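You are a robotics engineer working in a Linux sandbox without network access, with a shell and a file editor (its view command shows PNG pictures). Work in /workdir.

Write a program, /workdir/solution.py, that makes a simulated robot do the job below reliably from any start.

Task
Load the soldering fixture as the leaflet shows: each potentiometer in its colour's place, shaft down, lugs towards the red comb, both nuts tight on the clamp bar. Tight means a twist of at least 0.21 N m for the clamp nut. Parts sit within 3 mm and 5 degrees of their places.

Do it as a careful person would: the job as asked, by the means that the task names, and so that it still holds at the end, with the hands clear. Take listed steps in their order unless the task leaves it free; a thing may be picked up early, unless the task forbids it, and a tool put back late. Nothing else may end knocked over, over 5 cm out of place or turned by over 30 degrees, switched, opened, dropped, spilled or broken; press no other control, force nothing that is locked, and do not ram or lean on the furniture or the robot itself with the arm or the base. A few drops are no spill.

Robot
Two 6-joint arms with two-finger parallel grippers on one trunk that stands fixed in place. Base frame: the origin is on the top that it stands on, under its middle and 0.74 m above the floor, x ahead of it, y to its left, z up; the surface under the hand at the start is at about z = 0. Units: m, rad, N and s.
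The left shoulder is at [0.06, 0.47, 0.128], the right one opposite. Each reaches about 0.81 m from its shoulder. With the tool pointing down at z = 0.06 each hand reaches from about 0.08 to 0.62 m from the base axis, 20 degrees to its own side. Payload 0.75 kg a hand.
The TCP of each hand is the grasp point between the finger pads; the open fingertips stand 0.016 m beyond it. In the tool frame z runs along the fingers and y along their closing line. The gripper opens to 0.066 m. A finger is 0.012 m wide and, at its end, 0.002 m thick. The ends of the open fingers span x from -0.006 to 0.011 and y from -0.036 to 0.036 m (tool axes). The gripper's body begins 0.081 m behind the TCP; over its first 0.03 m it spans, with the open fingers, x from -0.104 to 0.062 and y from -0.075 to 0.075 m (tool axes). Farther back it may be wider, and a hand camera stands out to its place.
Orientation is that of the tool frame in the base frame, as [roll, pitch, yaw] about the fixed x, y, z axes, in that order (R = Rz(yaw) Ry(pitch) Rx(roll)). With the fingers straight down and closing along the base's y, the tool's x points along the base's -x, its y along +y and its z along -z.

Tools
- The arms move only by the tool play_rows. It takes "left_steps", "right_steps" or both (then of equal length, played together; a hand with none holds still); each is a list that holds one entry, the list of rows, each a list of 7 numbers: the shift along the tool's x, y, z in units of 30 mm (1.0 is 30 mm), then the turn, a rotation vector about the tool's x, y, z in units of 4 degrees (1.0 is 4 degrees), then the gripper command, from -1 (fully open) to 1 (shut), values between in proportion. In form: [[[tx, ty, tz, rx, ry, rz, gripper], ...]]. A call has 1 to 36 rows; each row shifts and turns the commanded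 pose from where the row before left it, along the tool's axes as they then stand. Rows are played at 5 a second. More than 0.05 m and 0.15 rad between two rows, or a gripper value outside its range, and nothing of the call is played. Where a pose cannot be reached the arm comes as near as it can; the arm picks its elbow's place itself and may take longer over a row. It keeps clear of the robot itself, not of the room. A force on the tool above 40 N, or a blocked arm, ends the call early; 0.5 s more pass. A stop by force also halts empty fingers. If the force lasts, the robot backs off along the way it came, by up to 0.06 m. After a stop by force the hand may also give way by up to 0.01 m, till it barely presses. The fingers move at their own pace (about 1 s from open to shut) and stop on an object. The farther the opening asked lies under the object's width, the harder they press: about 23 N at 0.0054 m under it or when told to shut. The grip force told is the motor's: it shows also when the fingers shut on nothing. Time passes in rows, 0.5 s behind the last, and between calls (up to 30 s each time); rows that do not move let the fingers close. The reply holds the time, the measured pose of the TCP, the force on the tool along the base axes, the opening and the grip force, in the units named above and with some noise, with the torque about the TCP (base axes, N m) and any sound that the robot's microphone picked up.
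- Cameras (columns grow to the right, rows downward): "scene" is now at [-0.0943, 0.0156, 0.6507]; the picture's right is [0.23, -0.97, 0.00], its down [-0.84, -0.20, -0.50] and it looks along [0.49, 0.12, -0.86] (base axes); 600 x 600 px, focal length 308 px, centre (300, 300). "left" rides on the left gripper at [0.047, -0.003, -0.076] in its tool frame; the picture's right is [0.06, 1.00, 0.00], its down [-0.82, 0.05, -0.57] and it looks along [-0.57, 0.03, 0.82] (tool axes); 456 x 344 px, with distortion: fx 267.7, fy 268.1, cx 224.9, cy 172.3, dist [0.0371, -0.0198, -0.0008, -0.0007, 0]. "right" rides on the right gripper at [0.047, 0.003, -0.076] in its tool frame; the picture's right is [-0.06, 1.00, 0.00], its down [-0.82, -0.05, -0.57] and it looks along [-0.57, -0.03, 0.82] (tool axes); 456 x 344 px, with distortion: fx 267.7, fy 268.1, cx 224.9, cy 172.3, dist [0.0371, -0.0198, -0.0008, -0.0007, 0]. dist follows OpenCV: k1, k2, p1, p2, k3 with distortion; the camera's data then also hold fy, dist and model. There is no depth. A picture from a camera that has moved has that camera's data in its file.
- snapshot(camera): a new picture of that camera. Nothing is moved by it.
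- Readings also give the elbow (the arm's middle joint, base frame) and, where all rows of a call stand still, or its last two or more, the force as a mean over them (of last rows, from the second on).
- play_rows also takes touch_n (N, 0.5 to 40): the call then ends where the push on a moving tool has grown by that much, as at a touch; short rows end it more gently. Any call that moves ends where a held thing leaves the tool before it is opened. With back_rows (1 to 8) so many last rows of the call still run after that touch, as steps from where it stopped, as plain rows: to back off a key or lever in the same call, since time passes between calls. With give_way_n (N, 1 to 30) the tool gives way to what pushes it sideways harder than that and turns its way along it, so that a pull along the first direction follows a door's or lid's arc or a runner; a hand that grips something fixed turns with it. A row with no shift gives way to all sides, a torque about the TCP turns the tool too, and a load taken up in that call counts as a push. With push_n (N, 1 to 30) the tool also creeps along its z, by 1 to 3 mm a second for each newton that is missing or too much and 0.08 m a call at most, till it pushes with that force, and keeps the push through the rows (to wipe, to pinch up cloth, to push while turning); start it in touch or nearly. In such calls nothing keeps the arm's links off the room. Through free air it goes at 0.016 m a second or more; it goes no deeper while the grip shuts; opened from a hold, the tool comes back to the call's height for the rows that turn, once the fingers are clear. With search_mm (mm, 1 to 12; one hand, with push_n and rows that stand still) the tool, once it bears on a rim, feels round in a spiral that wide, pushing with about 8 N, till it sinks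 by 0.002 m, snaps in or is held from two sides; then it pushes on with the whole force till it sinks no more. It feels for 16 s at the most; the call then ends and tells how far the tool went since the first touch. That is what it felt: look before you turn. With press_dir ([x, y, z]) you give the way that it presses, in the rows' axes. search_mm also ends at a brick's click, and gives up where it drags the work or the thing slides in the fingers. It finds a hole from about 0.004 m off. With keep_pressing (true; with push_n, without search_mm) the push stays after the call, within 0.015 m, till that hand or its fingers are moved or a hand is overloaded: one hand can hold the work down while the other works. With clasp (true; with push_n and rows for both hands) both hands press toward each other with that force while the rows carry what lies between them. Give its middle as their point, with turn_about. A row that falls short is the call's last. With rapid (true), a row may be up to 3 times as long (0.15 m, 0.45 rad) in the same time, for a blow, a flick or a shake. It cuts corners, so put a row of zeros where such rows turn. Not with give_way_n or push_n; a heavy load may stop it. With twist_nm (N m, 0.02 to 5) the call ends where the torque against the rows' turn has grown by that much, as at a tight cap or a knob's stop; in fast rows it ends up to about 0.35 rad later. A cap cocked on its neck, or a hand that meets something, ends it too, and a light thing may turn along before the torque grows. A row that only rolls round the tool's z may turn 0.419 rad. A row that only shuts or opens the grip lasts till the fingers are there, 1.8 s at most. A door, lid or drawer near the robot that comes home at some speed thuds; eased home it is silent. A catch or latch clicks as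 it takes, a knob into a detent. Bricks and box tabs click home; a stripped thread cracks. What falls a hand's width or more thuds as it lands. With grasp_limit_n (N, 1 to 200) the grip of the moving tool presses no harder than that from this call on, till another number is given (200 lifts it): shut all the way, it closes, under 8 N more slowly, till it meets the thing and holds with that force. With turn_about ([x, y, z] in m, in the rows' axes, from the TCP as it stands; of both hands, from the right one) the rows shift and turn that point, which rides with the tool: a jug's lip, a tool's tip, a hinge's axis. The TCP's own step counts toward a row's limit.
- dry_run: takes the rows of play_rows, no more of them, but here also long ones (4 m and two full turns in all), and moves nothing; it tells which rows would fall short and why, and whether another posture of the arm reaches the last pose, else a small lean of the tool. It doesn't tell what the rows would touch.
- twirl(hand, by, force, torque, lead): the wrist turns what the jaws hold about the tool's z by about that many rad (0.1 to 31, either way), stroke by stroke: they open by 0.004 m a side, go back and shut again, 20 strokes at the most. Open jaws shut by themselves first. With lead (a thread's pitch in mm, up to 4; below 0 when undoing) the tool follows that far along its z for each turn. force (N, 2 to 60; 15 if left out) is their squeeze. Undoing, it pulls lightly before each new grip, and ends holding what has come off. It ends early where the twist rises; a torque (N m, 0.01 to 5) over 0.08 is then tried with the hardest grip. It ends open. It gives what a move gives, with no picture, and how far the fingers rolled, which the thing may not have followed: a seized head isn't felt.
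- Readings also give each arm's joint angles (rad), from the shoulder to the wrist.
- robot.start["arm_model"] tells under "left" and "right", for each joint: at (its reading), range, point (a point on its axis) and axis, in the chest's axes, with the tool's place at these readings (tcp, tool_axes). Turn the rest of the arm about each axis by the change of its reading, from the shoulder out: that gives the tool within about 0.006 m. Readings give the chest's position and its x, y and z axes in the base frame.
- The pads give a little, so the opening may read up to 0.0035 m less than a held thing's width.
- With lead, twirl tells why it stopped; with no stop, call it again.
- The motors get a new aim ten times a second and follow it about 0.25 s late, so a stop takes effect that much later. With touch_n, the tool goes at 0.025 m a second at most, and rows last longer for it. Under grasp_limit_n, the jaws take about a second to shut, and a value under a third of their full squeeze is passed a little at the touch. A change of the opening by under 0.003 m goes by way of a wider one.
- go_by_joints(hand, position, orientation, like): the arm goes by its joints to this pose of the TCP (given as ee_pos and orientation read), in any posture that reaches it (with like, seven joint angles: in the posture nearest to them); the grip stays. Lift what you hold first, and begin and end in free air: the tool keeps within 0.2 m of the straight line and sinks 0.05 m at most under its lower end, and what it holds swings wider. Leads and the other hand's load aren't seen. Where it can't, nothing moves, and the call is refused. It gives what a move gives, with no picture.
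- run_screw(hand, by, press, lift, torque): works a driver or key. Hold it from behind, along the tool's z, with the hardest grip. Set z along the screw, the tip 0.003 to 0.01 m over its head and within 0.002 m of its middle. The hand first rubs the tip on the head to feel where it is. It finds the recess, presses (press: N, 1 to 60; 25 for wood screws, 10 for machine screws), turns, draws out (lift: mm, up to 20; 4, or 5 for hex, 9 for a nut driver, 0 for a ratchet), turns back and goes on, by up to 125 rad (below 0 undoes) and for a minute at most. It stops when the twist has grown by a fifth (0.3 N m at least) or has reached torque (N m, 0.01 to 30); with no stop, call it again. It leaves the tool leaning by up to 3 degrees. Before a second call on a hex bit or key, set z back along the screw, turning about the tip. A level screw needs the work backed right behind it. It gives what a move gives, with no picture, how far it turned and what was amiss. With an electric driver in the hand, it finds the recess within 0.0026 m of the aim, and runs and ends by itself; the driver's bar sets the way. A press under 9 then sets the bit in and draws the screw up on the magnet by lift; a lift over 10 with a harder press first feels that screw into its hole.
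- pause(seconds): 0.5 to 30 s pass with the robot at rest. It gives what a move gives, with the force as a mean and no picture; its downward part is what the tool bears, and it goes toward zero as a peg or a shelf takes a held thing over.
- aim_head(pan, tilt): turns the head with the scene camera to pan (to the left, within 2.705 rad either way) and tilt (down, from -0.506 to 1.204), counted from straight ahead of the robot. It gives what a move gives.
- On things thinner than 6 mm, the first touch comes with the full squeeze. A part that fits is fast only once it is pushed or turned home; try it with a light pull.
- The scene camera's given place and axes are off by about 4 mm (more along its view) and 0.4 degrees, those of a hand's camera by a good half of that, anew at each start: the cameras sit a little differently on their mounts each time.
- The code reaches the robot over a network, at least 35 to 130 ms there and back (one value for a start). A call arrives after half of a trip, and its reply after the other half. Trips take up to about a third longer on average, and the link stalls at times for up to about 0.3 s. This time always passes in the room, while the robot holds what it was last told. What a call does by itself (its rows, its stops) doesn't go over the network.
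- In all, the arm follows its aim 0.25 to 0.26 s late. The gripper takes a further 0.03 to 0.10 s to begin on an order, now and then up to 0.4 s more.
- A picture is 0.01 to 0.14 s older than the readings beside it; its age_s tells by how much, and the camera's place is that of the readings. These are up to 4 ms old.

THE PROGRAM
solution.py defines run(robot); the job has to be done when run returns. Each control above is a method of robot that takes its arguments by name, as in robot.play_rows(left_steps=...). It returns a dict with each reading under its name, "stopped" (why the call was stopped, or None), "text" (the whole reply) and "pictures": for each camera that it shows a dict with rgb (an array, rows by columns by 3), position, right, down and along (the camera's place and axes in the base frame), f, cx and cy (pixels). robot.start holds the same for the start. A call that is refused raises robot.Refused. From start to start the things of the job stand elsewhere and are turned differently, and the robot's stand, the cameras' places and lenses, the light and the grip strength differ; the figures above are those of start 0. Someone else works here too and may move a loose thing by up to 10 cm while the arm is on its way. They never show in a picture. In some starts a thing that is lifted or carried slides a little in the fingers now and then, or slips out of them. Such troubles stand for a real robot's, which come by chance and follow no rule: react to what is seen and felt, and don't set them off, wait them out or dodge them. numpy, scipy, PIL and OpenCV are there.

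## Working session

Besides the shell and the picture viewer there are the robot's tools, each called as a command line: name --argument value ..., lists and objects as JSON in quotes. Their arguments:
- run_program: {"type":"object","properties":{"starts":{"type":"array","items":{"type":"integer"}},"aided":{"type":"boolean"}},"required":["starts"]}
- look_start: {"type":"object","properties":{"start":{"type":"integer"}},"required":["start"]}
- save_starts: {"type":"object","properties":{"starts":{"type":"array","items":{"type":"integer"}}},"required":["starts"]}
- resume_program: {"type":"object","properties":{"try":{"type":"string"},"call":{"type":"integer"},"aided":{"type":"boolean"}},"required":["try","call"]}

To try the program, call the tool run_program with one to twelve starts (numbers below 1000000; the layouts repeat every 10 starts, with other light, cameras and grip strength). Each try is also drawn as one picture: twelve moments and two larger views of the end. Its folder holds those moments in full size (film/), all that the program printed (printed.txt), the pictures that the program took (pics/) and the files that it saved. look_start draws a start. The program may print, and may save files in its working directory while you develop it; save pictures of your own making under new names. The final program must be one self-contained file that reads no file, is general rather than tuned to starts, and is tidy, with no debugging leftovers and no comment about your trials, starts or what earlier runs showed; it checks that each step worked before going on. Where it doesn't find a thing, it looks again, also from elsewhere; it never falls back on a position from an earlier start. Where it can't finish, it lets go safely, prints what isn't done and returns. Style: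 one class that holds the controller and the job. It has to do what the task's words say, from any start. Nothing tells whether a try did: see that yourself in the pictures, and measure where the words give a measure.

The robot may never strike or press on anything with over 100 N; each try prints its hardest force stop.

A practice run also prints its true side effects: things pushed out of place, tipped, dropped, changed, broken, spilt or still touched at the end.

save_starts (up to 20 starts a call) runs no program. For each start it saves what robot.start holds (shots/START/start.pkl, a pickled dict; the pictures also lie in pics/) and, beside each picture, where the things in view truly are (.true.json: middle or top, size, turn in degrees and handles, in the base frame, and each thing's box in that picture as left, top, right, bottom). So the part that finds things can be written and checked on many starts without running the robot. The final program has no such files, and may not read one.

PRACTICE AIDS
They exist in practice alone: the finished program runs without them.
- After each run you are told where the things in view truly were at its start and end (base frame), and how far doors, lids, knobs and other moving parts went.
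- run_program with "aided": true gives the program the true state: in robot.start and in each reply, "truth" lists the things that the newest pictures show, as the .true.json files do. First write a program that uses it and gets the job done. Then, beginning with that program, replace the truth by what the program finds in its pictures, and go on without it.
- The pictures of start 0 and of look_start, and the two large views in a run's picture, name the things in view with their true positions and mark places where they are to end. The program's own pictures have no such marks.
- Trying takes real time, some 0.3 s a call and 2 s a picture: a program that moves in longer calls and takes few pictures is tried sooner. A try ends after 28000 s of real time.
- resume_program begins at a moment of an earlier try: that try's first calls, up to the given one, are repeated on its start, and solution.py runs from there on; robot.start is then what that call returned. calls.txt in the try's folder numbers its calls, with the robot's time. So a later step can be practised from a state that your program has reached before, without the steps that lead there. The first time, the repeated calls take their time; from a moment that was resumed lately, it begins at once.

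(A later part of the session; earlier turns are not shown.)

run_program --starts '[10,11,12,13,14,15,26,17,28,19]'

```text
start 10: the program ran to its end; ended at 485 s after 247 calls; force stops 0; side effects: none; picture: runs/050_start10/film.png
truly, at the start (base frame, m): nest bar middle [0.205, -0.105, 0.013], turned -4.0 degrees; clamp bar middle [0.225, -0.197, 0.007], turned 13.0 degrees; lead comb middle [0.294, -0.278, 0.014], turned -177.0 degrees; green potentiometer middle [0.141, 0.342, 0.016], turned 21.0 degrees; green potentiometer middle [0.395, 0.313, 0.016], turned 61.0 degrees; blue potentiometer middle [0.352, 0.523, 0.016], turned 94.0 degrees; green potentiometer middle [0.389, 0.175, 0.016], turned 38.0 degrees; blue potentiometer middle [0.44, 0.332, 0.016], turned -13.0 degrees; blue potentiometer middle [0.343, 0.28, 0.016], turned 44.0 degrees; green potentiometer middle [0.247, 0.542, 0.016], turned 86.0 degrees; blue potentiometer middle [0.157, 0.233, 0.016], turned -151.0 degrees; clamp nut middle [0.138, 0.082, 0.008], turned 68.0 degrees; clamp nut middle [0.377, 0.122, 0.008], turned 94.0 degrees; thumb nut middle [0.403, -0.468, 0.008], turned 90.0 degrees; thumb nut middle [0.338, -0.468, 0.008], turned 90.0 degrees; spacer middle [0.273, -0.468, 0.017], turned 90.0 degrees
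truly, at the end (base frame, m): nest bar middle [0.298, 0.131, 0.025], turned -90.0 degrees; clamp bar middle [0.225, -0.197, 0.007], turned 13.0 degrees; lead comb middle [0.294, -0.278, 0.014], turned -177.0 degrees; green potentiometer middle [0.141, 0.342, 0.016], turned 21.0 degrees; green potentiometer middle [0.395, 0.313, 0.016], turned 61.0 degrees; blue potentiometer middle [0.352, 0.523, 0.016], turned 94.0 degrees; green potentiometer middle [0.441, 0.191, 0.014], turned 176.0 degrees; blue potentiometer middle [0.44, 0.332, 0.016], turned -13.0 degrees; blue potentiometer middle [0.343, 0.28, 0.016], turned 44.0 degrees; green potentiometer middle [0.247, 0.542, 0.016], turned 86.0 degrees; blue potentiometer middle [0.157, 0.233, 0.016], turned -151.0 degrees; clamp nut middle [0.298, 0.272, 0.073], turned -142.0 degrees; clamp nut middle [0.298, -0.012, 0.072], turned -94.0 degrees; dimmer board middle [0.308, -0.365, 0.029], turned 0.0 degrees; potentiometer rack middle [0.288, 0.405, 0.012], turned -90.0 degrees; spacer middle [0.273, -0.468, 0.017], turned 90.0 degrees
FAULT at [0.3502, 0.2035, 0.1185] 0.0
trouble: the left arm stopped: FAULT: the held thing left the tool
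trouble: the nut part has been moved
FAULT at [0.1529, 0.0565, 0.0935] 0.0
trouble: the left arm stopped: FAULT: the held thing left the tool
FAULT at [0.3373, 0.2273, 0.092] 0.0
trouble: the left arm stopped: FAULT: the held thing left the tool
The fixture is loaded and both nuts are tight.

start 11: the program ran to its end; ended at 536 s after 285 calls; force stops 0; side effects: none; picture: runs/050_start11/film.png
truly, at the start (base frame, m): nest bar middle [0.224, -0.045, 0.013], turned 4.0 degrees; clamp bar middle [0.252, -0.11, 0.007], turned 0.0 degrees; lead comb middle [0.315, -0.159, 0.014], turned -4.0 degrees; green potentiometer middle [0.193, 0.241, 0.016], turned -79.0 degrees; green potentiometer middle [0.412, 0.235, 0.016], turned -93.0 degrees; blue potentiometer middle [0.292, 0.531, 0.016], turned 51.0 degrees; green potentiometer middle [0.197, 0.316, 0.016], turned 99.0 degrees; blue potentiometer middle [0.348, 0.576, 0.016], turned -82.0 degrees; blue potentiometer middle [0.154, 0.377, 0.016], turned 43.0 degrees; green potentiometer middle [0.199, 0.165, 0.016], turned -40.0 degrees; blue potentiometer middle [0.377, 0.332, 0.016], turned -28.0 degrees; clamp nut middle [0.375, 0.018, 0.008], turned -26.0 degrees; clamp nut middle [0.364, 0.128, 0.008], turned 135.0 degrees; thumb nut middle [0.403, -0.418, 0.008], turned 90.0 degrees; thumb nut middle [0.338, -0.418, 0.008], turned 90.0 degrees; spacer middle [0.273, -0.418, 0.017], turned 90.0 degrees
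truly, at the end (base frame, m): nest bar middle [0.299, 0.181, 0.025], turned -90.0 degrees; clamp bar middle [0.252, -0.11, 0.007], turned 0.0 degrees; lead comb middle [0.315, -0.159, 0.014], turned -4.0 degrees; green potentiometer middle [0.193, 0.241, 0.016], turned -79.0 degrees; green potentiometer middle [0.412, 0.235, 0.016], turned -93.0 degrees; blue potentiometer middle [0.292, 0.531, 0.016], turned 51.0 degrees; green potentiometer middle [0.197, 0.316, 0.016], turned 99.0 degrees; blue potentiometer middle [0.348, 0.576, 0.016], turned -82.0 degrees; blue potentiometer middle [0.154, 0.377, 0.016], turned 43.0 degrees; green potentiometer middle [0.199, 0.165, 0.016], turned -40.0 degrees; blue potentiometer middle [0.377, 0.332, 0.016], turned -28.0 degrees; clamp nut middle [0.298, 0.038, 0.072], turned -50.0 degrees; clamp nut middle [0.298, 0.322, 0.073], turned 21.0 degrees; spacer middle [0.273, -0.418, 0.017], turned 90.0 degrees; thumb nut middle [0.338, -0.418, 0.008], turned 90.0 degrees; potentiometer rack middle [0.288, 0.455, 0.012], turned -90.0 degrees
trouble: the right arm stopped: stopped in row 1 (right hand): the held thing left the tool; the commanded pos
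trouble: the nest part has been moved
FAULT at [0.299, 0.2745, 0.1465] 0.0
trouble: the left arm stopped: FAULT: the held thing left the tool
FAULT at [0.3628, 0.2043, 0.0907] 0.0
trouble: the left arm stopped: FAULT: the held thing left the tool
FAULT at [0.3837, 0.0513, 0.0858] 0.0
trouble: the left arm stopped: FAULT: the held thing left the tool
The fixture is loaded and both nuts are tight.

start 12: the program ran to its end; ended at 592 s after 336 calls; force stops 1, the hardest at 48 N; side effects: none; picture: runs/050_start12/film.png
truly, at the start (base frame, m): nest bar middle [0.404, -0.125, 0.013], turned 0.0 degrees; clamp bar middle [0.349, -0.182, 0.007], turned -5.0 degrees; lead comb middle [0.34, -0.265, 0.014], turned 169.0 degrees; green potentiometer middle [0.335, 0.329, 0.016], turned -86.0 degrees; green potentiometer middle [0.198, 0.544, 0.016], turned -38.0 degrees; blue potentiometer middle [0.44, 0.184, 0.016], turned 149.0 degrees; green potentiometer middle [0.451, 0.461, 0.016], turned 59.0 degrees; blue potentiometer middle [0.162, 0.268, 0.016], turned 48.0 degrees; blue potentiometer middle [0.092, 0.336, 0.016], turned 16.0 degrees; green potentiometer middle [0.19, 0.143, 0.016], turned -56.0 degrees; blue potentiometer middle [0.43, 0.312, 0.016], turned 55.0 degrees; clamp nut middle [0.327, -0.067, 0.008], turned -106.0 degrees; clamp nut middle [0.395, 0.019, 0.008], turned -21.0 degrees; thumb nut middle [0.403, -0.468, 0.008], turned 90.0 degrees; thumb nut middle [0.338, -0.468, 0.008], turned 90.0 degrees; spacer middle [0.273, -0.468, 0.017], turned 90.0 degrees
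truly, at the end (base frame, m): nest bar middle [0.299, 0.13, 0.025], turned -90.0 degrees; clamp bar middle [0.349, -0.182, 0.007], turned -5.0 degrees; lead comb middle [0.34, -0.265, 0.014], turned 169.0 degrees; green potentiometer middle [0.335, 0.329, 0.016], turned -86.0 degrees; green potentiometer middle [0.198, 0.544, 0.016], turned -38.0 degrees; blue potentiometer middle [0.44, 0.184, 0.016], turned 149.0 degrees; green potentiometer middle [0.451, 0.461, 0.016], turned 59.0 degrees; blue potentiometer middle [0.162, 0.268, 0.016], turned 48.0 degrees; blue potentiometer middle [0.092, 0.336, 0.016], turned 16.0 degrees; green potentiometer middle [0.19, 0.143, 0.016], turned -56.0 degrees; blue potentiometer middle [0.43, 0.312, 0.016], turned 55.0 degrees; clamp nut middle [0.298, -0.012, 0.072], turned -4.0 degrees; clamp nut middle [0.298, 0.272, 0.073], turned 157.0 degrees; dimmer board middle [0.308, -0.365, 0.029], turned 0.0 degrees; potentiometer rack middle [0.288, 0.405, 0.012], turned -90.0 degrees; spacer middle [0.273, -0.468, 0.017], turned 90.0 degrees
FAULT at [0.3675, 0.1035, 0.1196] 0.0
trouble: the left arm stopped: FAULT: the held thing left the tool
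FAULT at [0.1646, -0.0513, 0.0839] 0.0
trouble: the left arm stopped: FAULT: the held thing left the tool
FAULT at [0.1948, -0.0288, 0.0921] 0.0
trouble: the left arm stopped: FAULT: the held thing left the tool
trouble: the left arm stopped: stopped in row 1 (left hand): the held thing left the tool; the commanded pose
trouble: the left arm stopped: stopped in row 7 (left hand): the force on the tool passed its limit at 48 N (t
The fixture is loaded and both nuts are tight.

start 13: the program ran to its end; ended at 679 s after 354 calls; force stops 0; side effects: none; picture: runs/050_start13/film.png
truly, at the start (base frame, m): nest bar middle [0.194, -0.091, 0.013], turned -179.0 degrees; clamp bar middle [0.132, -0.176, 0.007], turned -3.0 degrees; lead comb middle [0.291, -0.245, 0.014], turned 3.0 degrees; green potentiometer middle [0.552, 0.407, 0.016], turned 24.0 degrees; green potentiometer middle [0.308, 0.35, 0.02], turned 99.0 degrees; blue potentiometer middle [0.129, 0.078, 0.016], turned -98.0 degrees; green potentiometer middle [0.357, 0.516, 0.016], turned 78.0 degrees; blue potentiometer middle [0.381, 0.218, 0.016], turned -108.0 degrees; blue potentiometer middle [0.28, 0.299, 0.02], turned -148.0 degrees; green potentiometer middle [0.342, 0.291, 0.016], turned -17.0 degrees; blue potentiometer middle [0.133, 0.307, 0.016], turned 105.0 degrees; clamp nut middle [0.419, 0.29, 0.008], turned 19.0 degrees; clamp nut middle [0.399, -0.055, 0.008], turned 60.0 degrees; thumb nut middle [0.403, -0.468, 0.008], turned 90.0 degrees; thumb nut middle [0.338, -0.468, 0.008], turned 90.0 degrees; spacer middle [0.273, -0.468, 0.017], turned 90.0 degrees
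truly, at the end (base frame, m): nest bar middle [0.299, 0.129, 0.025], turned -90.0 degrees; clamp bar middle [0.132, -0.176, 0.007], turned -3.0 degrees; lead comb middle [0.291, -0.245, 0.014], turned 3.0 degrees; green potentiometer middle [0.552, 0.407, 0.016], turned 24.0 degrees; green potentiometer middle [0.322, 0.305, 0.016], turned -91.0 degrees; blue potentiometer middle [0.146, 0.05, 0.008], turned -161.0 degrees; green potentiometer middle [0.357, 0.516, 0.016], turned 78.0 degrees; blue potentiometer middle [0.381, 0.218, 0.016], turned -108.0 degrees; blue potentiometer middle [0.129, 0.174, 0.016], turned -135.0 degrees; green potentiometer middle [0.342, 0.291, 0.016], turned -17.0 degrees; blue potentiometer middle [0.133, 0.307, 0.016], turned 105.0 degrees; clamp nut middle [0.298, -0.012, 0.072], turned 175.0 degrees; clamp nut middle [0.298, 0.272, 0.073], turned 68.0 degrees; dimmer board middle [0.308, -0.365, 0.029], turned 0.0 degrees; potentiometer rack middle [0.288, 0.405, 0.012], turned -90.0 degrees; spacer middle [0.273, -0.468, 0.017], turned 90.0 degrees
FAULT at [0.4053, 0.2881, 0.0688] 0.0
trouble: the left arm stopped: FAULT: the held thing left the tool
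FAULT at [0.2455, 0.03, 0.1007] 0.0
trouble: the left arm stopped: FAULT: the held thing left the tool
FAULT at [0.2153, -0.0021, 0.1273] 0.0
trouble: the left arm stopped: FAULT: the held thing left the tool
trouble: the left arm stopped: stopped in row 1 (left hand): the held thing left the tool; the commanded pose
The fixture is loaded and both nuts are tight.

start 14: the program ran to its end; ended at 467 s after 253 calls; force stops 0; side effects: none; picture: runs/050_start14/film.png
truly, at the start (base frame, m): nest bar middle [0.339, -0.12, 0.013], turned 2.0 degrees; clamp bar middle [0.272, -0.066, 0.007], turned 2.0 degrees; lead comb middle [0.306, -0.244, 0.014], turned 12.0 degrees; green potentiometer middle [0.344, 0.346, 0.016], turned -176.0 degrees; green potentiometer middle [0.191, 0.301, 0.016], turned 46.0 degrees; blue potentiometer middle [0.255, 0.105, 0.016], turned 8.0 degrees; green potentiometer middle [0.439, 0.493, 0.016], turned 122.0 degrees; blue potentiometer middle [0.323, 0.327, 0.016], turned -72.0 degrees; blue potentiometer middle [0.445, 0.282, 0.016], turned -66.0 degrees; green potentiometer middle [0.432, 0.229, 0.016], turned -100.0 degrees; blue potentiometer middle [0.472, 0.125, 0.016], turned -5.0 degrees; clamp nut middle [0.423, 0.097, 0.008], turned 33.0 degrees; clamp nut middle [0.17, 0.2, 0.008], turned -111.0 degrees; thumb nut middle [0.388, -0.468, 0.008], turned 90.0 degrees; spacer middle [0.323, -0.468, 0.017], turned 90.0 degrees; thumb nut middle [0.453, -0.468, 0.008], turned 90.0 degrees
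truly, at the end (base frame, m): nest bar middle [0.348, 0.13, 0.025], turned -90.0 degrees; clamp bar middle [0.272, -0.066, 0.007], turned 2.0 degrees; lead comb middle [0.306, -0.244, 0.014], turned 12.0 degrees; green potentiometer middle [0.344, 0.346, 0.016], turned -176.0 degrees; green potentiometer middle [0.191, 0.301, 0.016], turned 46.0 degrees; blue potentiometer middle [0.196, 0.168, 0.008], turned 45.0 degrees; green potentiometer middle [0.439, 0.493, 0.016], turned 122.0 degrees; blue potentiometer middle [0.323, 0.327, 0.016], turned -72.0 degrees; blue potentiometer middle [0.445, 0.282, 0.016], turned -66.0 degrees; green potentiometer middle [0.432, 0.229, 0.016], turned -100.0 degrees; blue potentiometer middle [0.472, 0.125, 0.016], turned -5.0 degrees; clamp nut middle [0.348, -0.012, 0.072], turned -90.0 degrees; clamp nut middle [0.348, 0.272, 0.073], turned 172.0 degrees; potentiometer rack middle [0.285, 0.447, 0.012], turned -70.0 degrees; spacer middle [0.323, -0.468, 0.017], turned 90.0 degrees; dimmer board middle [0.358, -0.365, 0.029], turned 0.0 degrees
FAULT at [0.412, 0.1229, 0.0772] 0.0
trouble: the left arm stopped: FAULT: the held thing left the tool
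FAULT at [0.1776, 0.2034, 0.1151] 0.0
trouble: the left arm stopped: FAULT: the held thing left the tool
FAULT at [0.2372, 0.2212, 0.1228] 0.0
trouble: the left arm stopped: FAULT: the held thing left the tool
The fixture is loaded and both nuts are tight.

start 15: the program ran to its end; ended at 439 s after 232 calls; force stops 0; side effects: none; picture: runs/050_start15/film.png
truly, at the start (base frame, m): nest bar middle [0.321, -0.101, 0.013], turned -3.0 degrees; clamp bar middle [0.33, -0.146, 0.007], turned -180.0 degrees; lead comb middle [0.36, -0.234, 0.014], turned 24.0 degrees; green potentiometer middle [0.179, 0.236, 0.016], turned -158.0 degrees; green potentiometer middle [0.341, 0.517, 0.016], turned -62.0 degrees; blue potentiometer middle [0.448, 0.172, 0.016], turned 20.0 degrees; green potentiometer middle [0.35, 0.308, 0.016], turned 143.0 degrees; blue potentiometer middle [0.173, 0.3, 0.016], turned -22.0 degrees; blue potentiometer middle [0.476, 0.366, 0.016], turned 170.0 degrees; green potentiometer middle [0.387, 0.034, 0.016], turned -58.0 degrees; blue potentiometer middle [0.399, 0.113, 0.016], turned -57.0 degrees; clamp nut middle [0.168, 0.129, 0.008], turned -9.0 degrees; clamp nut middle [0.471, 0.062, 0.008], turned -13.0 degrees; potentiometer rack middle [0.338, 0.405, 0.012], turned -90.0 degrees; dimmer board middle [0.358, -0.365, 0.029], turned 0.0 degrees; fixture leaflet middle [0.626, 0.146, 0.133], turned -91.0 degrees
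truly, at the end (base frame, m): nest bar middle [0.349, 0.13, 0.025], turned -90.0 degrees; clamp bar middle [0.33, -0.146, 0.007], turned -180.0 degrees; lead comb middle [0.36, -0.234, 0.014], turned 24.0 degrees; green potentiometer middle [0.179, 0.236, 0.016], turned -158.0 degrees; green potentiometer middle [0.341, 0.517, 0.016], turned -62.0 degrees; blue potentiometer middle [0.448, 0.172, 0.016], turned 20.0 degrees; green potentiometer middle [0.026, 0.141, 0.016], turned 31.0 degrees; blue potentiometer middle [0.173, 0.3, 0.016], turned -22.0 degrees; blue potentiometer middle [0.476, 0.366, 0.016], turned 170.0 degrees; green potentiometer middle [0.387, 0.034, 0.016], turned -58.0 degrees; blue potentiometer middle [0.399, 0.113, 0.016], turned -57.0 degrees; clamp nut middle [0.348, 0.272, 0.073], turned -64.0 degrees; clamp nut middle [0.348, -0.012, 0.072], turned 91.0 degrees; potentiometer rack middle [0.338, 0.405, 0.012], turned -90.0 degrees; dimmer board middle [0.358, -0.365, 0.029], turned 0.0 degrees; spacer middle [0.323, -0.468, 0.017], turned 90.0 degrees
trouble: the nest part met something on its way down
FAULT at [0.4519, 0.127, 0.1087] 0.0
trouble: the left arm stopped: FAULT: the held thing left the tool
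FAULT at [0.1594, 0.16, 0.1204] 0.0
trouble: the left arm stopped: FAULT: the held thing left the tool
FAULT at [0.4329, 0.119, 0.085] 0.0
trouble: the left arm stopped: FAULT: the held thing left the tool
The fixture is loaded and both nuts are tight.

start 26: the program ran to its end; ended at 401 s after 206 calls; force stops 0; side effects: none; picture: runs/050_start26/film.png
truly, at the start (base frame, m): nest bar middle [0.307, -0.072, 0.013], turned 7.0 degrees; clamp bar middle [0.323, -0.14, 0.007], turned 2.0 degrees; lead comb middle [0.287, -0.215, 0.014], turned -1.0 degrees; green potentiometer middle [0.451, 0.31, 0.016], turned 14.0 degrees; green potentiometer middle [0.097, 0.157, 0.016], turned 153.0 degrees; blue potentiometer middle [0.167, 0.332, 0.016], turned -28.0 degrees; green potentiometer middle [0.441, 0.018, 0.016], turned 0.0 degrees; blue potentiometer middle [0.505, 0.413, 0.016], turned -91.0 degrees; blue potentiometer middle [0.396, 0.321, 0.016], turned 41.0 degrees; green potentiometer middle [0.447, 0.198, 0.016], turned 35.0 degrees; blue potentiometer middle [0.242, 0.496, 0.016], turned 176.0 degrees; clamp nut middle [0.433, 0.094, 0.008], turned -96.0 degrees; clamp nut middle [0.198, 0.16, 0.008], turned 136.0 degrees; thumb nut middle [0.388, -0.468, 0.008], turned 90.0 degrees; spacer middle [0.323, -0.468, 0.017], turned 90.0 degrees; thumb nut middle [0.453, -0.468, 0.008], turned 90.0 degrees
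truly, at the end (base frame, m): nest bar middle [0.348, 0.131, 0.025], turned -90.0 degrees; clamp bar middle [0.323, -0.14, 0.007], turned 2.0 degrees; lead comb middle [0.287, -0.215, 0.014], turned -1.0 degrees; green potentiometer middle [0.451, 0.31, 0.016], turned 14.0 degrees; green potentiometer middle [0.113, 0.164, 0.008], turned 174.0 degrees; blue potentiometer middle [0.167, 0.332, 0.016], turned -28.0 degrees; green potentiometer middle [0.441, 0.018, 0.016], turned 0.0 degrees; blue potentiometer middle [0.505, 0.413, 0.016], turned -91.0 degrees; blue potentiometer middle [0.396, 0.321, 0.016], turned 41.0 degrees; green potentiometer middle [0.447, 0.198, 0.016], turned 35.0 degrees; blue potentiometer middle [0.242, 0.496, 0.016], turned 176.0 degrees; clamp nut middle [0.348, 0.272, 0.073], turned -113.0 degrees; clamp nut middle [0.348, -0.012, 0.072], turned 134.0 degrees; potentiometer rack middle [0.338, 0.405, 0.012], turned -90.0 degrees; dimmer board middle [0.358, -0.365, 0.029], turned 0.0 degrees; spacer middle [0.323, -0.468, 0.017], turned 90.0 degrees
FAULT at [0.4142, 0.1241, 0.0845] 0.0
trouble: the left arm stopped: FAULT: the held thing left the tool
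FAULT at [0.1934, 0.1677, 0.0828] 0.0
trouble: the left arm stopped: FAULT: the held thing left the tool
FAULT at [0.2377, 0.2048, 0.1143] 0.0
trouble: the left arm stopped: FAULT: the held thing left the tool
The fixture is loaded and both nuts are tight.

start 17: the program ran to its end; ended at 493 s after 254 calls; force stops 0; side effects: none; picture: runs/050_start17/film.png
truly, at the start (base frame, m): nest bar middle [0.306, -0.049, 0.013], turned -6.0 degrees; clamp bar middle [0.36, -0.114, 0.007], turned -2.0 degrees; lead comb middle [0.367, -0.156, 0.014], turned 1.0 degrees; green potentiometer middle [0.437, 0.322, 0.016], turned 146.0 degrees; green potentiometer middle [0.193, 0.469, 0.016], turned -24.0 degrees; blue potentiometer middle [0.492, 0.278, 0.016], turned 9.0 degrees; green potentiometer middle [0.227, 0.565, 0.016], turned 143.0 degrees; blue potentiometer middle [0.462, 0.448, 0.016], turned 77.0 degrees; blue potentiometer middle [0.47, 0.191, 0.016], turned -147.0 degrees; green potentiometer middle [0.166, 0.33, 0.016], turned 102.0 degrees; blue potentiometer middle [0.507, 0.511, 0.016], turned 135.0 degrees; clamp nut middle [0.15, 0.171, 0.008], turned 57.0 degrees; clamp nut middle [0.365, -0.223, 0.008], turned 153.0 degrees; thumb nut middle [0.388, -0.418, 0.008], turned 90.0 degrees; spacer middle [0.323, -0.418, 0.017], turned 90.0 degrees; thumb nut middle [0.453, -0.418, 0.008], turned 90.0 degrees
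truly, at the end (base frame, m): nest bar middle [0.349, 0.179, 0.025], turned -90.0 degrees; clamp bar middle [0.36, -0.114, 0.007], turned -2.0 degrees; lead comb middle [0.367, -0.156, 0.014], turned 1.0 degrees; green potentiometer middle [0.437, 0.322, 0.016], turned 146.0 degrees; green potentiometer middle [0.193, 0.469, 0.016], turned -24.0 degrees; blue potentiometer middle [0.492, 0.278, 0.016], turned 9.0 degrees; green potentiometer middle [0.227, 0.565, 0.016], turned 143.0 degrees; blue potentiometer middle [0.462, 0.448, 0.016], turned 77.0 degrees; blue potentiometer middle [0.47, 0.191, 0.016], turned -147.0 degrees; green potentiometer middle [0.166, 0.33, 0.016], turned 102.0 degrees; clamp nut middle [0.348, 0.038, 0.072], turned -159.0 degrees; clamp nut middle [0.348, 0.322, 0.073], turned 35.0 degrees; spacer middle [0.323, -0.418, 0.017], turned 90.0 degrees; potentiometer rack middle [0.338, 0.455, 0.012], turned -90.0 degrees; spacer middle [0.258, -0.418, 0.017], turned 90.0 degrees; thumb nut middle [0.388, -0.418, 0.008], turned 90.0 degrees
FAULT at [0.2458, 0.2192, 0.134] 0.0
trouble: the left arm stopped: FAULT: the held thing left the tool
FAULT at [0.2032, 0.1873, 0.0741] 0.0
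trouble: the left arm stopped: FAULT: the held thing left the tool
FAULT at [0.1817, 0.1871, 0.1479] 0.0
trouble: the left arm stopped: FAULT: the held thing left the tool
The fixture is loaded and both nuts are tight.

start 28: the program ran to its end; ended at 464 s after 251 calls; force stops 0; side effects: none; picture: runs/050_start28/film.png
truly, at the start (base frame, m): nest bar middle [0.263, -0.116, 0.013], turned -1.0 degrees; clamp bar middle [0.293, -0.173, 0.007], turned 4.0 degrees; lead comb middle [0.341, -0.227, 0.014], turned -178.0 degrees; green potentiometer middle [0.1, 0.209, 0.016], turned -79.0 degrees; green potentiometer middle [0.316, 0.497, 0.016], turned 124.0 degrees; blue potentiometer middle [0.416, 0.293, 0.016], turned 110.0 degrees; green potentiometer middle [0.428, 0.186, 0.016], turned -167.0 degrees; blue potentiometer middle [0.175, 0.152, 0.016], turned -172.0 degrees; blue potentiometer middle [0.435, 0.429, 0.016], turned 26.0 degrees; green potentiometer middle [0.367, 0.313, 0.016], turned -60.0 degrees; blue potentiometer middle [0.414, 0.038, 0.016], turned -50.0 degrees; clamp nut middle [0.156, 0.296, 0.008], turned 12.0 degrees; clamp nut middle [0.159, 0.001, 0.008], turned 83.0 degrees; thumb nut middle [0.403, -0.468, 0.008], turned 90.0 degrees; thumb nut middle [0.338, -0.468, 0.008], turned 90.0 degrees; spacer middle [0.273, -0.468, 0.017], turned 90.0 degrees
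truly, at the end (base frame, m): nest bar middle [0.299, 0.129, 0.025], turned -90.0 degrees; clamp bar middle [0.293, -0.173, 0.007], turned 4.0 degrees; lead comb middle [0.341, -0.227, 0.014], turned -178.0 degrees; green potentiometer middle [0.103, 0.204, 0.008], turned -102.0 degrees; green potentiometer middle [0.316, 0.497, 0.016], turned 124.0 degrees; blue potentiometer middle [0.416, 0.293, 0.016], turned 110.0 degrees; green potentiometer middle [0.428, 0.186, 0.016], turned -167.0 degrees; blue potentiometer middle [0.175, 0.152, 0.016], turned -172.0 degrees; blue potentiometer middle [0.435, 0.429, 0.016], turned 26.0 degrees; green potentiometer middle [0.367, 0.313, 0.016], turned -60.0 degrees; blue potentiometer middle [0.414, 0.038, 0.016], turned -50.0 degrees; clamp nut middle [0.298, 0.272, 0.073], turned -101.0 degrees; clamp nut middle [0.298, -0.012, 0.072], turned -46.0 degrees; dimmer board middle [0.308, -0.365, 0.029], turned 0.0 degrees; potentiometer rack middle [0.288, 0.405, 0.012], turned -90.0 degrees; spacer middle [0.273, -0.468, 0.017], turned 90.0 degrees
FAULT at [0.1608, 0.0014, 0.1211] 0.0
trouble: the left arm stopped: FAULT: the held thing left the tool
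FAULT at [0.1069, 0.1403, 0.1186] 0.0
trouble: the left arm stopped: FAULT: the held thing left the tool
FAULT at [0.1162, 0.1404, 0.127] 0.0
trouble: the left arm stopped: FAULT: the held thing left the tool
The fixture is loaded and both nuts are tight.

start 19: the program ran to its end; ended at 472 s after 269 calls; force stops 0; side effects: none; picture: runs/050_start19/film.png
truly, at the start (base frame, m): nest bar middle [0.259, -0.085, 0.013], turned -12.0 degrees; clamp bar middle [0.244, -0.18, 0.007], turned -8.0 degrees; lead comb middle [0.285, -0.262, 0.014], turned -2.0 degrees; green potentiometer middle [0.254, 0.522, 0.016], turned 112.0 degrees; green potentiometer middle [0.556, 0.381, 0.016], turned -153.0 degrees; blue potentiometer middle [0.417, 0.258, 0.016], turned -105.0 degrees; green potentiometer middle [0.4, 0.188, 0.016], turned 15.0 degrees; blue potentiometer middle [0.31, 0.472, 0.016], turned -8.0 degrees; blue potentiometer middle [0.164, 0.118, 0.016], turned 121.0 degrees; green potentiometer middle [0.409, 0.496, 0.016], turned 20.0 degrees; blue potentiometer middle [0.461, 0.257, 0.016], turned -18.0 degrees; clamp nut middle [0.455, 0.322, 0.008], turned -88.0 degrees; clamp nut middle [0.472, 0.104, 0.008], turned -176.0 degrees; thumb nut middle [0.388, -0.468, 0.008], turned 90.0 degrees; spacer middle [0.323, -0.468, 0.017], turned 90.0 degrees; thumb nut middle [0.453, -0.468, 0.008], turned 90.0 degrees
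truly, at the end (base frame, m): nest bar middle [0.349, 0.13, 0.025], turned -90.0 degrees; clamp bar middle [0.244, -0.18, 0.007], turned -8.0 degrees; lead comb middle [0.285, -0.262, 0.014], turned -2.0 degrees; green potentiometer middle [0.254, 0.522, 0.016], turned 112.0 degrees; green potentiometer middle [0.556, 0.381, 0.016], turned -153.0 degrees; blue potentiometer middle [0.461, 0.245, 0.008], turned -172.0 degrees; green potentiometer middle [0.4, 0.188, 0.016], turned 15.0 degrees; blue potentiometer middle [0.31, 0.472, 0.016], turned -8.0 degrees; blue potentiometer middle [0.164, 0.118, 0.016], turned 121.0 degrees; green potentiometer middle [0.409, 0.496, 0.016], turned 20.0 degrees; blue potentiometer middle [0.495, 0.288, 0.008], turned 144.0 degrees; clamp nut middle [0.348, -0.012, 0.072], turned 89.0 degrees; clamp nut middle [0.348, 0.272, 0.073], turned -127.0 degrees; potentiometer rack middle [0.338, 0.405, 0.012], turned -90.0 degrees; dimmer board middle [0.358, -0.365, 0.029], turned 0.0 degrees; spacer middle [0.323, -0.468, 0.017], turned 90.0 degrees
FAULT at [0.3462, 0.2703, 0.1195] 0.0
trouble: the left arm stopped: FAULT: the held thing left the tool
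FAULT at [0.4564, 0.3187, 0.1188] 0.0
trouble: the left arm stopped: FAULT: the held thing left the tool
FAULT at [0.2469, 0.1954, 0.1211] 0.0
trouble: the left arm stopped: FAULT: the held thing left the tool
The fixture is loaded and both nuts are tight.
```

```bash
cd /workdir; for s in 10 11 12 13 14 15 26 17 28 19; do echo "== $s"; grep -E "identify nut|plan nut|^trouble|FAULT at|CATCH" runs/050_start$s/out.txt | grep -v "FAULT:" | sed -E 's/grasp [-0-9. ]+ (seat|spot)/\1/; s/, 0//g' | cut -c1-125 | awk '{ if ($3=="plan") print $1,$3,$12,$13,$14,$15,$16; else print }' | tr '\n' '|' | cut -c1-1500; echo; done; ls runs/050_start12 | grep -v -E "^f[0-9]|^cp_"
```

```text
== 10
[93 plan left seat 0.6  |FAULT at [0.3502.2035.1185] 0.0|[112 201s] identify nut 12 True [351.42 171.     9.38] axis [0. 0. 1.] [90, 55]|[112 plan left seat 0.5  |trouble: the nut part has been moved|[120 plan left seat 0.8  |FAULT at [0.1529.0565.0935] 0.0|[140 275s] identify nut 16 True [351.47 171.04   9.32] axis [0.   0.01 1.  ] [90, 58]|[140 plan left seat 0.7  |FAULT at [0.3373.2273.092] 0.0|[163 320s] identify nut 20 True [132.57  81.39   9.55] axis [ 0.01 -0.    1.  ] [70, 39]|[163 plan left seat 0.6  |[179 348s] CATCH True|[186 362s] identify nut 19 True [355.88 172.49  14.73] axis [-0.55 -0.84  0.01] [0, 38, 55]|[186 plan left spot 62.00 158.00 14.70|[208 402s] identify nut 19 True [ 53.84 157.2   14.75] axis [-1.   -0.01  0.02] [0, 63, 60, 61, 98, 100, 96]|[208 plan left spot 50.00 158.00 0.00|[225 plan left seat 0.5  |[243 472s] CATCH True|

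== 11
trouble: the right arm stopped: stopped in row 1 (right hand): the held thing left the tool; the commanded pose is now the me|trouble: the nest part has been moved|[140 plan left seat 1.8  |FAULT at [0.299.2745.1465] 0.0|[161 300s] identify nut 12 True [377.45 162.85   9.28] axis [0. 0. 1.] [100, 68]|[161 plan left seat 0.6  |FAULT at [0.3628.2043.0907] 0.0|[175 plan left seat 1.7  |FAULT at [0.3837.0513.0858] 0.0|[197 370s] identify nut 17 True [375.67 158.68   9.32] axis [0.   0.01 1.  ] [100, 64, 12]|[197 plan left seat 0.7  |[213 398s] CATCH True|[220 410s] identify nut 16 True [375.08 -11.33   5.87] axis [-0.    0.01 -1.  ] [78, 111]|[220 plan left spot 98.00 170.00 14.70|[243 453s] identify nut 16 True [ 91.54 177.32  14.71] axis [-0.7   0.71  0.01] [0, 58, 57, 61, 92, 91]|[243 plan left spot 98.00 170.00 0.00|[261 plan left seat 0.4  |[281 523s] CATCH True|

== 12
[85 plan left seat 0.8  |FAULT at [0.3675.1035.1196] 0.0|[103 plan right spot 134.00 -70.00 0.00|[120 plan left seat 1.0  |FAULT at [0.1646, -0.0513.0839] 0.0|[144 251s] identify nut 15 True [132.3  -68.35   9.44] axis [ 0. -0.  1.] [82, 48]|[144 plan left seat 2.1  |FAULT at [0.1948, -0.0288.0921] 0.0|[166 294s] identify nut 17 True [405.09  17.89   5.76] axis [-0.01 -0.   -1.  ] [80, 107]|[166 plan left spot 86.00 170.00 14.70|trouble: the left arm stopped: stopped in row 1 (left hand): the held thing left the tool; the commanded pose is now the meas|[189 337s] identify nut 20 True [433.42  85.18   5.83] axis [-0.01 -0.   -1.  ] [80, 110]|[189 plan right spot 134.00 62.00 14.70|[213 388s] identify nut 20 True [127.53  70.1   14.45] axis [-0.71  0.7  -0.01] [0, 47, 47, 55, 87, 88, 64]|[213 plan left spot 62.00 170.00 0.00|[230 plan left seat 0.7  |[254 462s] CATCH False|trouble: the left arm stopped: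 stopped in row 7 (left hand): the force on the tool passed its limit at 48 N (the readings are|[312 544s] identify nut 23 True [132.56 -68.8    9.41] axis [-0. -0.  1.] [101, 57]|[312 plan left seat 0.6  |[332 579s] CATCH True|

== 13
[126 plan left seat 0.5  |FAULT at [0.4053.2881.0688] 0.0|[145 plan right spot 134.00 -58.00 0.00|[162 plan left seat 0.7  |FAULT at [0.2455.03.1007] 0.0|[186 380s] identify nut 15 True [134.44 -56.19   9.5 ] axis [-0.  0.  1.] [82, 54]|[186 plan left seat 0.9  |FAULT at [0.2153, -0.0021.1273] 0.0|[205 418s] identify nut 17 True [ 279.41 -111.66    5.91] axis [-0.01  0.01 -1.  ] [75, 100]|[205 plan left spot 50.00 194.00 14.70|[227 459s] identify nut 17 True [ 39.96 193.18  14.58] axis [-1.    0.   -0.01] [0, 69, 72, 48, 18, 108, 110, 109]|[227 plan left spot 50.00 170.00 0.00|[242 plan left seat 0.5  |[263 516s] CATCH False|[276 530s] CATCH False|trouble: the left arm stopped: stopped in row 1 (left hand): the held thing left the tool; the commanded pose is now the meas|[299 567s] identify nut 21 True [247.51 336.76   9.34] axis [-0.  0.  1.] [48, 33]|[299 plan left spot 434.00 458.00 0.00|[312 plan left seat 0.4  |[326 620s] CATCH True|[333 633s] identify nut 20 True [406.79 289.53   9.41] axis [ 0. -0.  1.] [80, 40]|[333 plan left seat 0.4  |[350 666s] CATCH True|

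== 14
[83 plan left seat 0.9  |FAULT at [0.412.1229.0772] 0.0|[101 plan left seat 1.1  |FAULT at [0.1776.2034.1151] 0.0|[122 202s] identify nut 15 True [166.6  207.45   9.48] axis [-0.  0.  1.] [101, 80]|[122 plan left seat 0.6  |FAULT at [0.2372.2212.1228] 0.0|[144 248s] identify nut 17 True [211.31 256.68  14.9 ] axis [0.57 0.82 0.01] [0, 50, 93, 94, 47, 46]|[144 plan left spot 170.00 170.00 14.70|[162 290s] identify nut 17 True [160.91 169.66  14.49] axis [-1.   -0.   -0.01] [0, 67, 68, 68, 107, 106, 106]|[162 plan left spot 182.00 182.00 0.00|[177 plan left seat 0.5  |[200 360s] CATCH True|[229 417s] identify nut 18 True [417.13 102.61   9.32] axis [-0.01  0.    1.  ] [64, 49]|[229 plan left seat 0.8  |[249 453s] CATCH True|

== 15
trouble: the nest part met something on its way down|[123 plan left seat 2.2  |FAULT at [0.4519.127.1087] 0.0|[143 plan left seat 0.6  |FAULT at [0.1594.16.1204] 0.0|[163 304s] identify nut 15 True [460.9   95.01   9.29] axis [-0.  0.  1.] [100, 77]|[163 plan left seat 0.5  |FAULT at [0.4329.119.085] 0.0|[182 338s] identify nut 19 True [162.67 129.85   9.57] axis [0. 0. 1.] [70, 31]|[182 plan left seat 0.6  |[201 377s] CATCH True|[208 389s] identify nut 18 True [459.25  95.1    9.67] axis [-0. -0.  1.] [67, 44]|[208 plan left seat 0.5  |[228 426s] CATCH True|

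== 26
[80 plan left seat 0.6  |FAULT at [0.4142.1241.0845] 0.0|[97 plan left seat 1.7  |FAULT at [0.1934.1677.0828] 0.0|[117 214s] identify nut 15 True [198.78 162.17   9.55] axis [ 0. -0.  1.] [76, 44]|[117 plan left seat 0.9  |FAULT at [0.2377.2048.1143] 0.0|[135 252s] identify nut 18 True [428.64 106.39   9.73] axis [-0.  0.  1.] [79, 35]|[135 plan left seat 2.4  |[155 285s] CATCH True|[162 298s] identify nut 17 True [171.38 161.45  14.68] axis [-0.74 -0.68  0.01] [0, 24, 74, 72, 12, 14, 10, 96, 94]|[162 plan left spot 182.00 170.00 0.00|[185 355s] identify nut 17 True [182.93 167.36   9.33] axis [ 0.01 -0.01  1.  ] [71, 46]|[185 plan left seat 0.4  |[202 387s] CATCH True|

== 17
[82 plan left seat 0.6  |FAULT at [0.2458.2192.134] 0.0|[105 187s] identify nut 12 True [ 55.7  147.45  14.96] axis [-0.54 -0.84  0.01] [0, 79, 40, 32, 38, 82, 82]|[105 plan left spot 194.00 194.00 14.70|[126 227s] identify nut 12 True [184.45 194.23  14.53] axis [-1.    0.01 -0.01] [0, 61, 62, 62, 101, 101, 101]|[126 plan left spot 170.00 182.00 0.00|[143 plan left seat 0.9  |FAULT at [0.2032.1873.0741] 0.0|[165 297s] identify nut 14 True [177.48 186.72   9.34] axis [ 0. -0.  1.] [105, 77]|[165 plan left seat 1.1  |FAULT at [0.1817.1871.1479] 0.0|[179 plan right spot 182.00 2.00 0.00|[196 plan left seat 1.3  |[220 425s] CATCH True|[227 438s] identify nut 16 True [177.3  187.26   9.34] axis [-0. -0.  1.] [102, 68]|[227 plan left seat 0.4  |[250 480s] CATCH True|

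== 28
[87 plan left seat 2.7  |FAULT at [0.1608.0014.1211] 0.0|[105 plan left spot 50.00 146.00 0.00|[122 plan left seat 0.7  |FAULT at [0.1069.1403.1186] 0.0|[143 246s] identify nut 15 True [ 57.22 143.3    9.41] axis [ 0. -0.  1.] [76, 40]|[143 plan left seat 1.5  |FAULT at [0.1162.1404.127] 0.0|[165 290s] identify nut 17 True [ 84.96 186.07   5.73] axis [-0.01 -0.   -1.  ] [74, 100]|[165 plan left spot 50.00 146.00 14.70|[186 329s] identify nut 17 True [ 57.88 140.48  14.41] axis [ 0.71 -0.71  0.02] [0, 104, 105, 81, 82]|[186 plan left spot 98.00 110.00 0.00|[201 plan left seat 1.4  |[219 399s] CATCH True|[226 414s] identify nut 18 True [157.2    1.3    9.34] axis [0. 0. 1.] [79, 61, 11]|[226 plan left seat 0.8  |[247 450s] CATCH True|

== 19
[97 plan left seat 0.8  |FAULT at [0.3462.2703.1195] 0.0|[115 plan left seat 1.1  |FAULT at [0.4564.3187.1188] 0.0|[138 225s] identify nut 15 True [410.06 257.27   5.85] axis [-0.    0.01 -1.  ] [84, 109]|[138 plan     |[138 plan 'nut 16', 'green 1', 'blue|[138 plan     |[142 plan left spot 74.00 170.00 14.70|[166 282s] identify nut 15 True [ 63.74 173.24  14.6 ] axis [-1.    0.01  0.01] [13, 79, 79, 38, 27, 16, 108, 108, 38, 35]|[166 plan left spot 62.00 158.00 0.00|[182 plan left seat 0.9  |FAULT at [0.2469.1954.1211] 0.0|[203 356s] identify nut 19 True [ 91.46 165.33   9.37] axis [-0.  0.  1.] [105, 68]|[203 plan left seat 0.6  |[224 391s] CATCH True|[231 404s] identify nut 18 True [458.92 323.69   9.37] axis [0. 0. 1.] [74, 44]|[231 plan left seat 0.7  |[257 447s] CATCH False|[265 459s] CATCH True|

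calls.txt
film
film.png
log.pkl
out.txt
pics
printed.txt
solution.py
```

```bash
cd /workdir && awk -F'[][ ]' '$2>=236 && $2<=312 || /^trouble/ || /!!/' runs/050_start12/out.txt | grep -v -E "route|CHECKPOINT|pattern" | tail -n +8 | cut -c1-200 | grep -v "glide l [0-9]*  dq" | head -70
```

```text
trouble: the left arm stopped: stopped in row 1 (left hand): the held thing left the tool; the commanded pose is now the measured one
[238 438s]  settled 0.23 -0.03 0.90 0.34 0.02 0.08
[239 440s]   grip left 0 0.0287 25.0
[242 450s]   fit 119 ['left'] {'plate': 0.92, 'rack': 0.85, 'nest': 0.88, 'nut 20': 0.87} dl 0.41 -0.11 -0.05 0.13 -0.02 -0.00 | in hand -0.17 -0.24 0.10 -0.14 -0.01 -0.01
[244 451s]   fit 120 ['left'] {'plate': 0.9, 'rack': 0.82, 'nest': 0.85, 'nut 20': 0.96} dl 0.26 -0.15 -0.01 0.01 0.04 -0.07 | in hand 0.01 -0.06 -0.06 -0.17 -0.04 0.01
[249 456s]  settled 0.22 0.58 0.13 -0.29 -0.79 -0.14
[250 458s]   glide l 5 touch dq [-0.59 -6.84 -3.42  0.82  4.63  2.02] miss mm [ 0.39 -0.36  3.03] F [-1.4, 2.2, 11.4]
[250 458s]  touched nut 20 0.42 0.49 3.03 0.28 -0.17 -0.17 z 66.1 push 11.4
[252 460s]   glide l 4 touch dq [-0.45 -0.59 -2.26 -8.81  7.77 -3.79] miss mm [-1.67 -0.78  0.75] F [0.5, 0.1, -2.0]
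[252 460s]  touched nut 20 0.17 -2.01 0.78 -0.52 0.03 0.43 z 71.2 push -2.0
[254 462s] CATCH False
[255 463s]   glide l 1 touch dq [ 0.18  0.28 -0.86  0.72  4.64 -0.7 ] miss mm [-0.38  0.56  0.15] F [-1.0, 0.4, -2.2]
[255 463s]  touched nut 20 -0.63 -0.43 0.15 -0.15 0.18 0.03 z 77.3 push -2.2
[257 465s]   fit 121 ['left'] {'plate': 0.82, 'rack': 0.82, 'nest': 0.89, 'nut 20': 0.05} dl -0.02 -0.12 0.07 -0.01 -0.00 -0.04 | in hand -0.00 -0.00 -0.00 -0.00 -0.00 0.00
[257 465s]   fit 122 ['left'] {'nut 20': 0.88} dl 0.00 0.01 -0.00 0.00 -0.00 0.04 | in hand -2.74 -4.48 0.14 -1.58 0.48 -1.18
[259 467s]  settled 0.32 0.06 -0.21 -0.38 -0.63 -0.02
[260 469s]   glide l 5 touch dq [ 0.03 -5.48 -5.12  3.34  2.27 -1.41] miss mm [ 1.56 -0.53  3.11] F [0.0, -0.1, 10.6]
[260 469s]  touched nut 20 0.60 1.73 3.07 0.47 -0.18 -0.01 z 66.2 push 10.6
[261 471s]   glide l 5 touch dq [-5.28  0.93  3.02  5.99  0.88 -6.18] miss mm [-1.29  0.3  -1.1 ] F [0.3, 0.3, -2.4]
[261 471s]  touched nut 20 -0.45 -1.28 -1.09 -0.01 0.40 -0.10 z 76.0 push -2.4
[263 472s]   fit 123 ['left'] {'plate': 0.9, 'rack': 0.8, 'nest': 0.91, 'nut 20': 0.77} dl -0.06 0.09 0.07 0.00 0.01 0.02 | in hand -2.24 -4.28 0.70 -17.99 10.00 0.29
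[267 476s]  settled 0.44 -0.08 -0.31 0.03 0.17 -0.10
[268 478s]   glide l 5 touch dq [  1.37 -11.59  -6.44   1.45   2.39  -2.9 ] miss mm [ 2.08 -1.02  5.6 ] F [-1.9, 0.0, 13.2]
[268 478s]  touched nut 20 1.25 2.32 5.58 0.68 -0.61 0.21 z 68.7 push 13.2
[269 479s]   glide l 4 touch dq [-1.67 -2.73  8.15  6.47  1.86 -7.84] miss mm [-1.87  2.23 -1.88] F [0.6, -0.1, -2.2]
[269 479s]  touched nut 20 -2.37 -1.92 -1.88 -0.15 0.38 0.15 z 75.3 push -2.2
[270 479s]   fit 124 ['left'] {'plate': 0.96, 'rack': 1.0, 'nest': 0.92, 'nut 20': 0.79} dl 0.75 -0.06 -0.16 0.11 0.02 0.03 | in hand -0.97 -1.89 -0.07 -1.57 0.81 0.09
[272 482s]   fit 125 ['left'] {'plate': 0.91, 'rack': 1.0, 'nest': 0.92, 'nut 20': 0.86} dl 0.23 0.08 0.07 0.00 0.03 0.06 | in hand 1.08 1.83 1.04 12.36 -7.04 0.17
[276 486s]  settled -0.33 -0.35 -0.00 -0.63 -0.31 0.15
[277 487s]   glide l 5 touch dq [ 4.68 -7.9  -8.69  0.67  3.49  6.67] miss mm [ 3.04 -0.47  4.96] F [0.1, 0.5, 13.3]
[277 487s]  touched nut 20 0.60 3.25 4.89 0.62 -0.40 -0.12 z 68.0 push 13.3
[278 489s]   glide l 4 touch dq [ 0.84 -0.25  2.95 -2.37  0.78  2.96] miss mm [-0.94  0.67 -0.85] F [0.4, -1.1, -2.5]
[278 489s]  touched nut 20 -0.70 -1.01 -0.83 -0.22 0.07 -0.05 z 76.3 push -2.5
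[280 490s]   fit 126 ['left'] {'plate': 0.93, 'rack': 0.83, 'nest': 0.9, 'nut 20': 0.46} dl 0.26 0.05 0.11 0.09 -0.02 -0.05 | in hand 0.00 0.00 0.01 0.00 0.01 0.00
[280 490s]   fit 127 ['left'] {'nut 20': 0.95} dl -0.00 0.00 0.00 0.00 -0.00 0.00 | in hand -1.40 -3.63 -1.35 3.07 -1.54 -0.56
[284 494s]  settled -0.09 0.21 -0.18 -0.47 0.04 -0.19
[285 496s]   glide l 5 touch dq [  0.47  -1.29 -12.4    2.65  -3.18  -0.39] miss mm [ 4.15 -2.76  4.04] F [3.3, -0.7, 12.9]
[285 496s]  touched nut 20 2.95 4.44 3.86 0.82 -0.53 -0.03 z 67.0 push 12.9
   !! play_rows ['t: 497.6', 'stops so far: 1, the hardest at 48 N', 'stopped in row 7 (left hand): the force on the tool passed its limit at 48 N (the readings are from after the stop); the commanded
trouble: the left arm stopped: stopped in row 7 (left hand): the force on the tool passed its limit at 48 N (the readings are from after the stop); the commanded pose is now the measured one
[291 506s]   glide l 1 touch dq [-0.19 -1.09 -2.57  0.26  2.83  2.15] miss mm [ 0.09 -0.49  0.98] F [0.8, -0.8, 2.4]
[291 506s]  touched nut 20 0.48 0.11 0.97 0.04 -0.03 -0.13 z 30.0 push 2.4
[292 507s]   glide l 4 touch dq [-0.19  0.51 -0.05  1.27 -2.29 -1.69] miss mm [ 0.14 -0.44 -0.1 ] F [0.6, -0.9, 2.1]
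[292 507s]  touched nut 20 0.48 0.16 -0.13 0.05 -0.11 0.03 z 24.9 push 2.1
[293 508s]   glide l 1 touch dq [-0.52  0.38  1.07  2.61 -6.74 -8.12] miss mm [ 0.22 -0.92 -0.27] F [0.7, -1.1, 2.1]
[293 508s]  touched nut 20 1.09 0.23 -0.32 0.10 -0.34 0.30 z 20.7 push 2.1
[294 509s]   glide l 1 touch dq [-1.73 -0.96  0.74  1.08 -3.81 -7.89] miss mm [-0.39 -0.65  0.19] F [-0.4, -1.5, 2.2]
[294 509s]  touched nut 20 0.81 -0.40 0.15 0.03 -0.27 0.29 z 17.2 push 2.2
[295 510s]   glide l 1 touch dq [-1.56 -1.34  0.01  0.42 -3.77 -6.26] miss mm [-0.39 -0.96  0.48] F [0.7, -1.2, 2.0]
[295 510s]  touched nut 20 1.12 -0.41 0.44 0.02 -0.33 0.23 z 13.5 push 2.0
[296 511s]   glide l 1 touch dq [-1.89  0.43 -1.69  0.58 -2.63 -4.19] miss mm [-0.43 -1.24  0.31] F [-0.3, 0.1, 1.5]
[296 511s]  touched nut 20 1.35 -0.43 0.28 0.03 -0.24 0.09 z 9.3 push 1.5
[297 512s]   glide l 1 touch dq [-2.09 -0.3  -0.62 -0.19 -3.44 -3.69] miss mm [-0.64 -1.08  0.29] F [0.0, -1.8, 2.8]
[297 512s]  touched nut 20 1.20 -0.65 0.26 -0.01 -0.27 0.08 z 5.3 push 2.8
[298 512s]   glide l 1 touch dq [-1.59 -2.93  2.1  -0.09 -3.22 -5.1 ] miss mm [-0.56 -0.2   0.48] F [0.4, -0.6, 2.1]
[298 512s]  touched nut 20 0.34 -0.58 0.46 -0.01 -0.26 0.18 z 1.5 push 2.1
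[299 513s]   glide l 1 touch dq [-1.77 -1.36  0.74 -0.74 -3.32 -4.04] miss mm [-0.67 -0.62  0.29] F [0.0, -0.7, 1.8]
[299 513s]  touched nut 20 0.73 -0.69 0.27 -0.03 -0.25 0.14 z -2.7 push 1.8
[300 514s]   grip left 0.0404 0.04 0.2
[304 528s]   fit 128 ['scene'] {'plate': 0.97, 'rack': 1.0, 'clamp': 0.98, 'comb': 0.95, 'nest': 0.78}
[304 528s]   fit 129 ['scene'] {'clamp': 0.98}
[304 528s]   fit 130 ['scene'] {'comb': 0.96}
[304 528s]   fit 131 ['scene'] {'nut 22': 1.0}
[304 528s] SURVEY {'plate': [290.0, 128.0, 0.0], 'leaflet': [481.0, 133.0, -8.0], 'rack': [280.0, 403.0, 0.0], 'clamp': [341.0, -184.0, 0.0], 'comb': [331.0, -267.0, 0.0], 'green 1': [438.0, 459.0, 0.
[306 534s]   fit 132 ['left'] {'plate': 0.81, 'nest': 0.93, 'nut 22': 0.98} dl 0.81 -0.08 0.46 0.05 0.00 0.14
[309 540s]   grip left 0.066 0.066 0.2
[310 540s]   fit 133 ['left'] {'plate': 1.0, 'clamp': 0.98, 'comb': 0.93} dl -0.15 0.19 -0.70 0.15 0.01 -0.03
[312 544s]   fit 134 ['left'] {'clamp': 0.97} dl 0.23 0.39 -0.37 -0.04 -0.04 -0.07
[312 544s]   fit 135 ['left', 'left'] {'nut 23': 0.93} dl -0.02 0.04 0.21 -0.02 0.00 -0.02
[312 544s]   fit 136 ['left', 'left'] {'nut 23': 0.75} dl 0.13 0.09 0.46 -0.05 0.04 0.07
```

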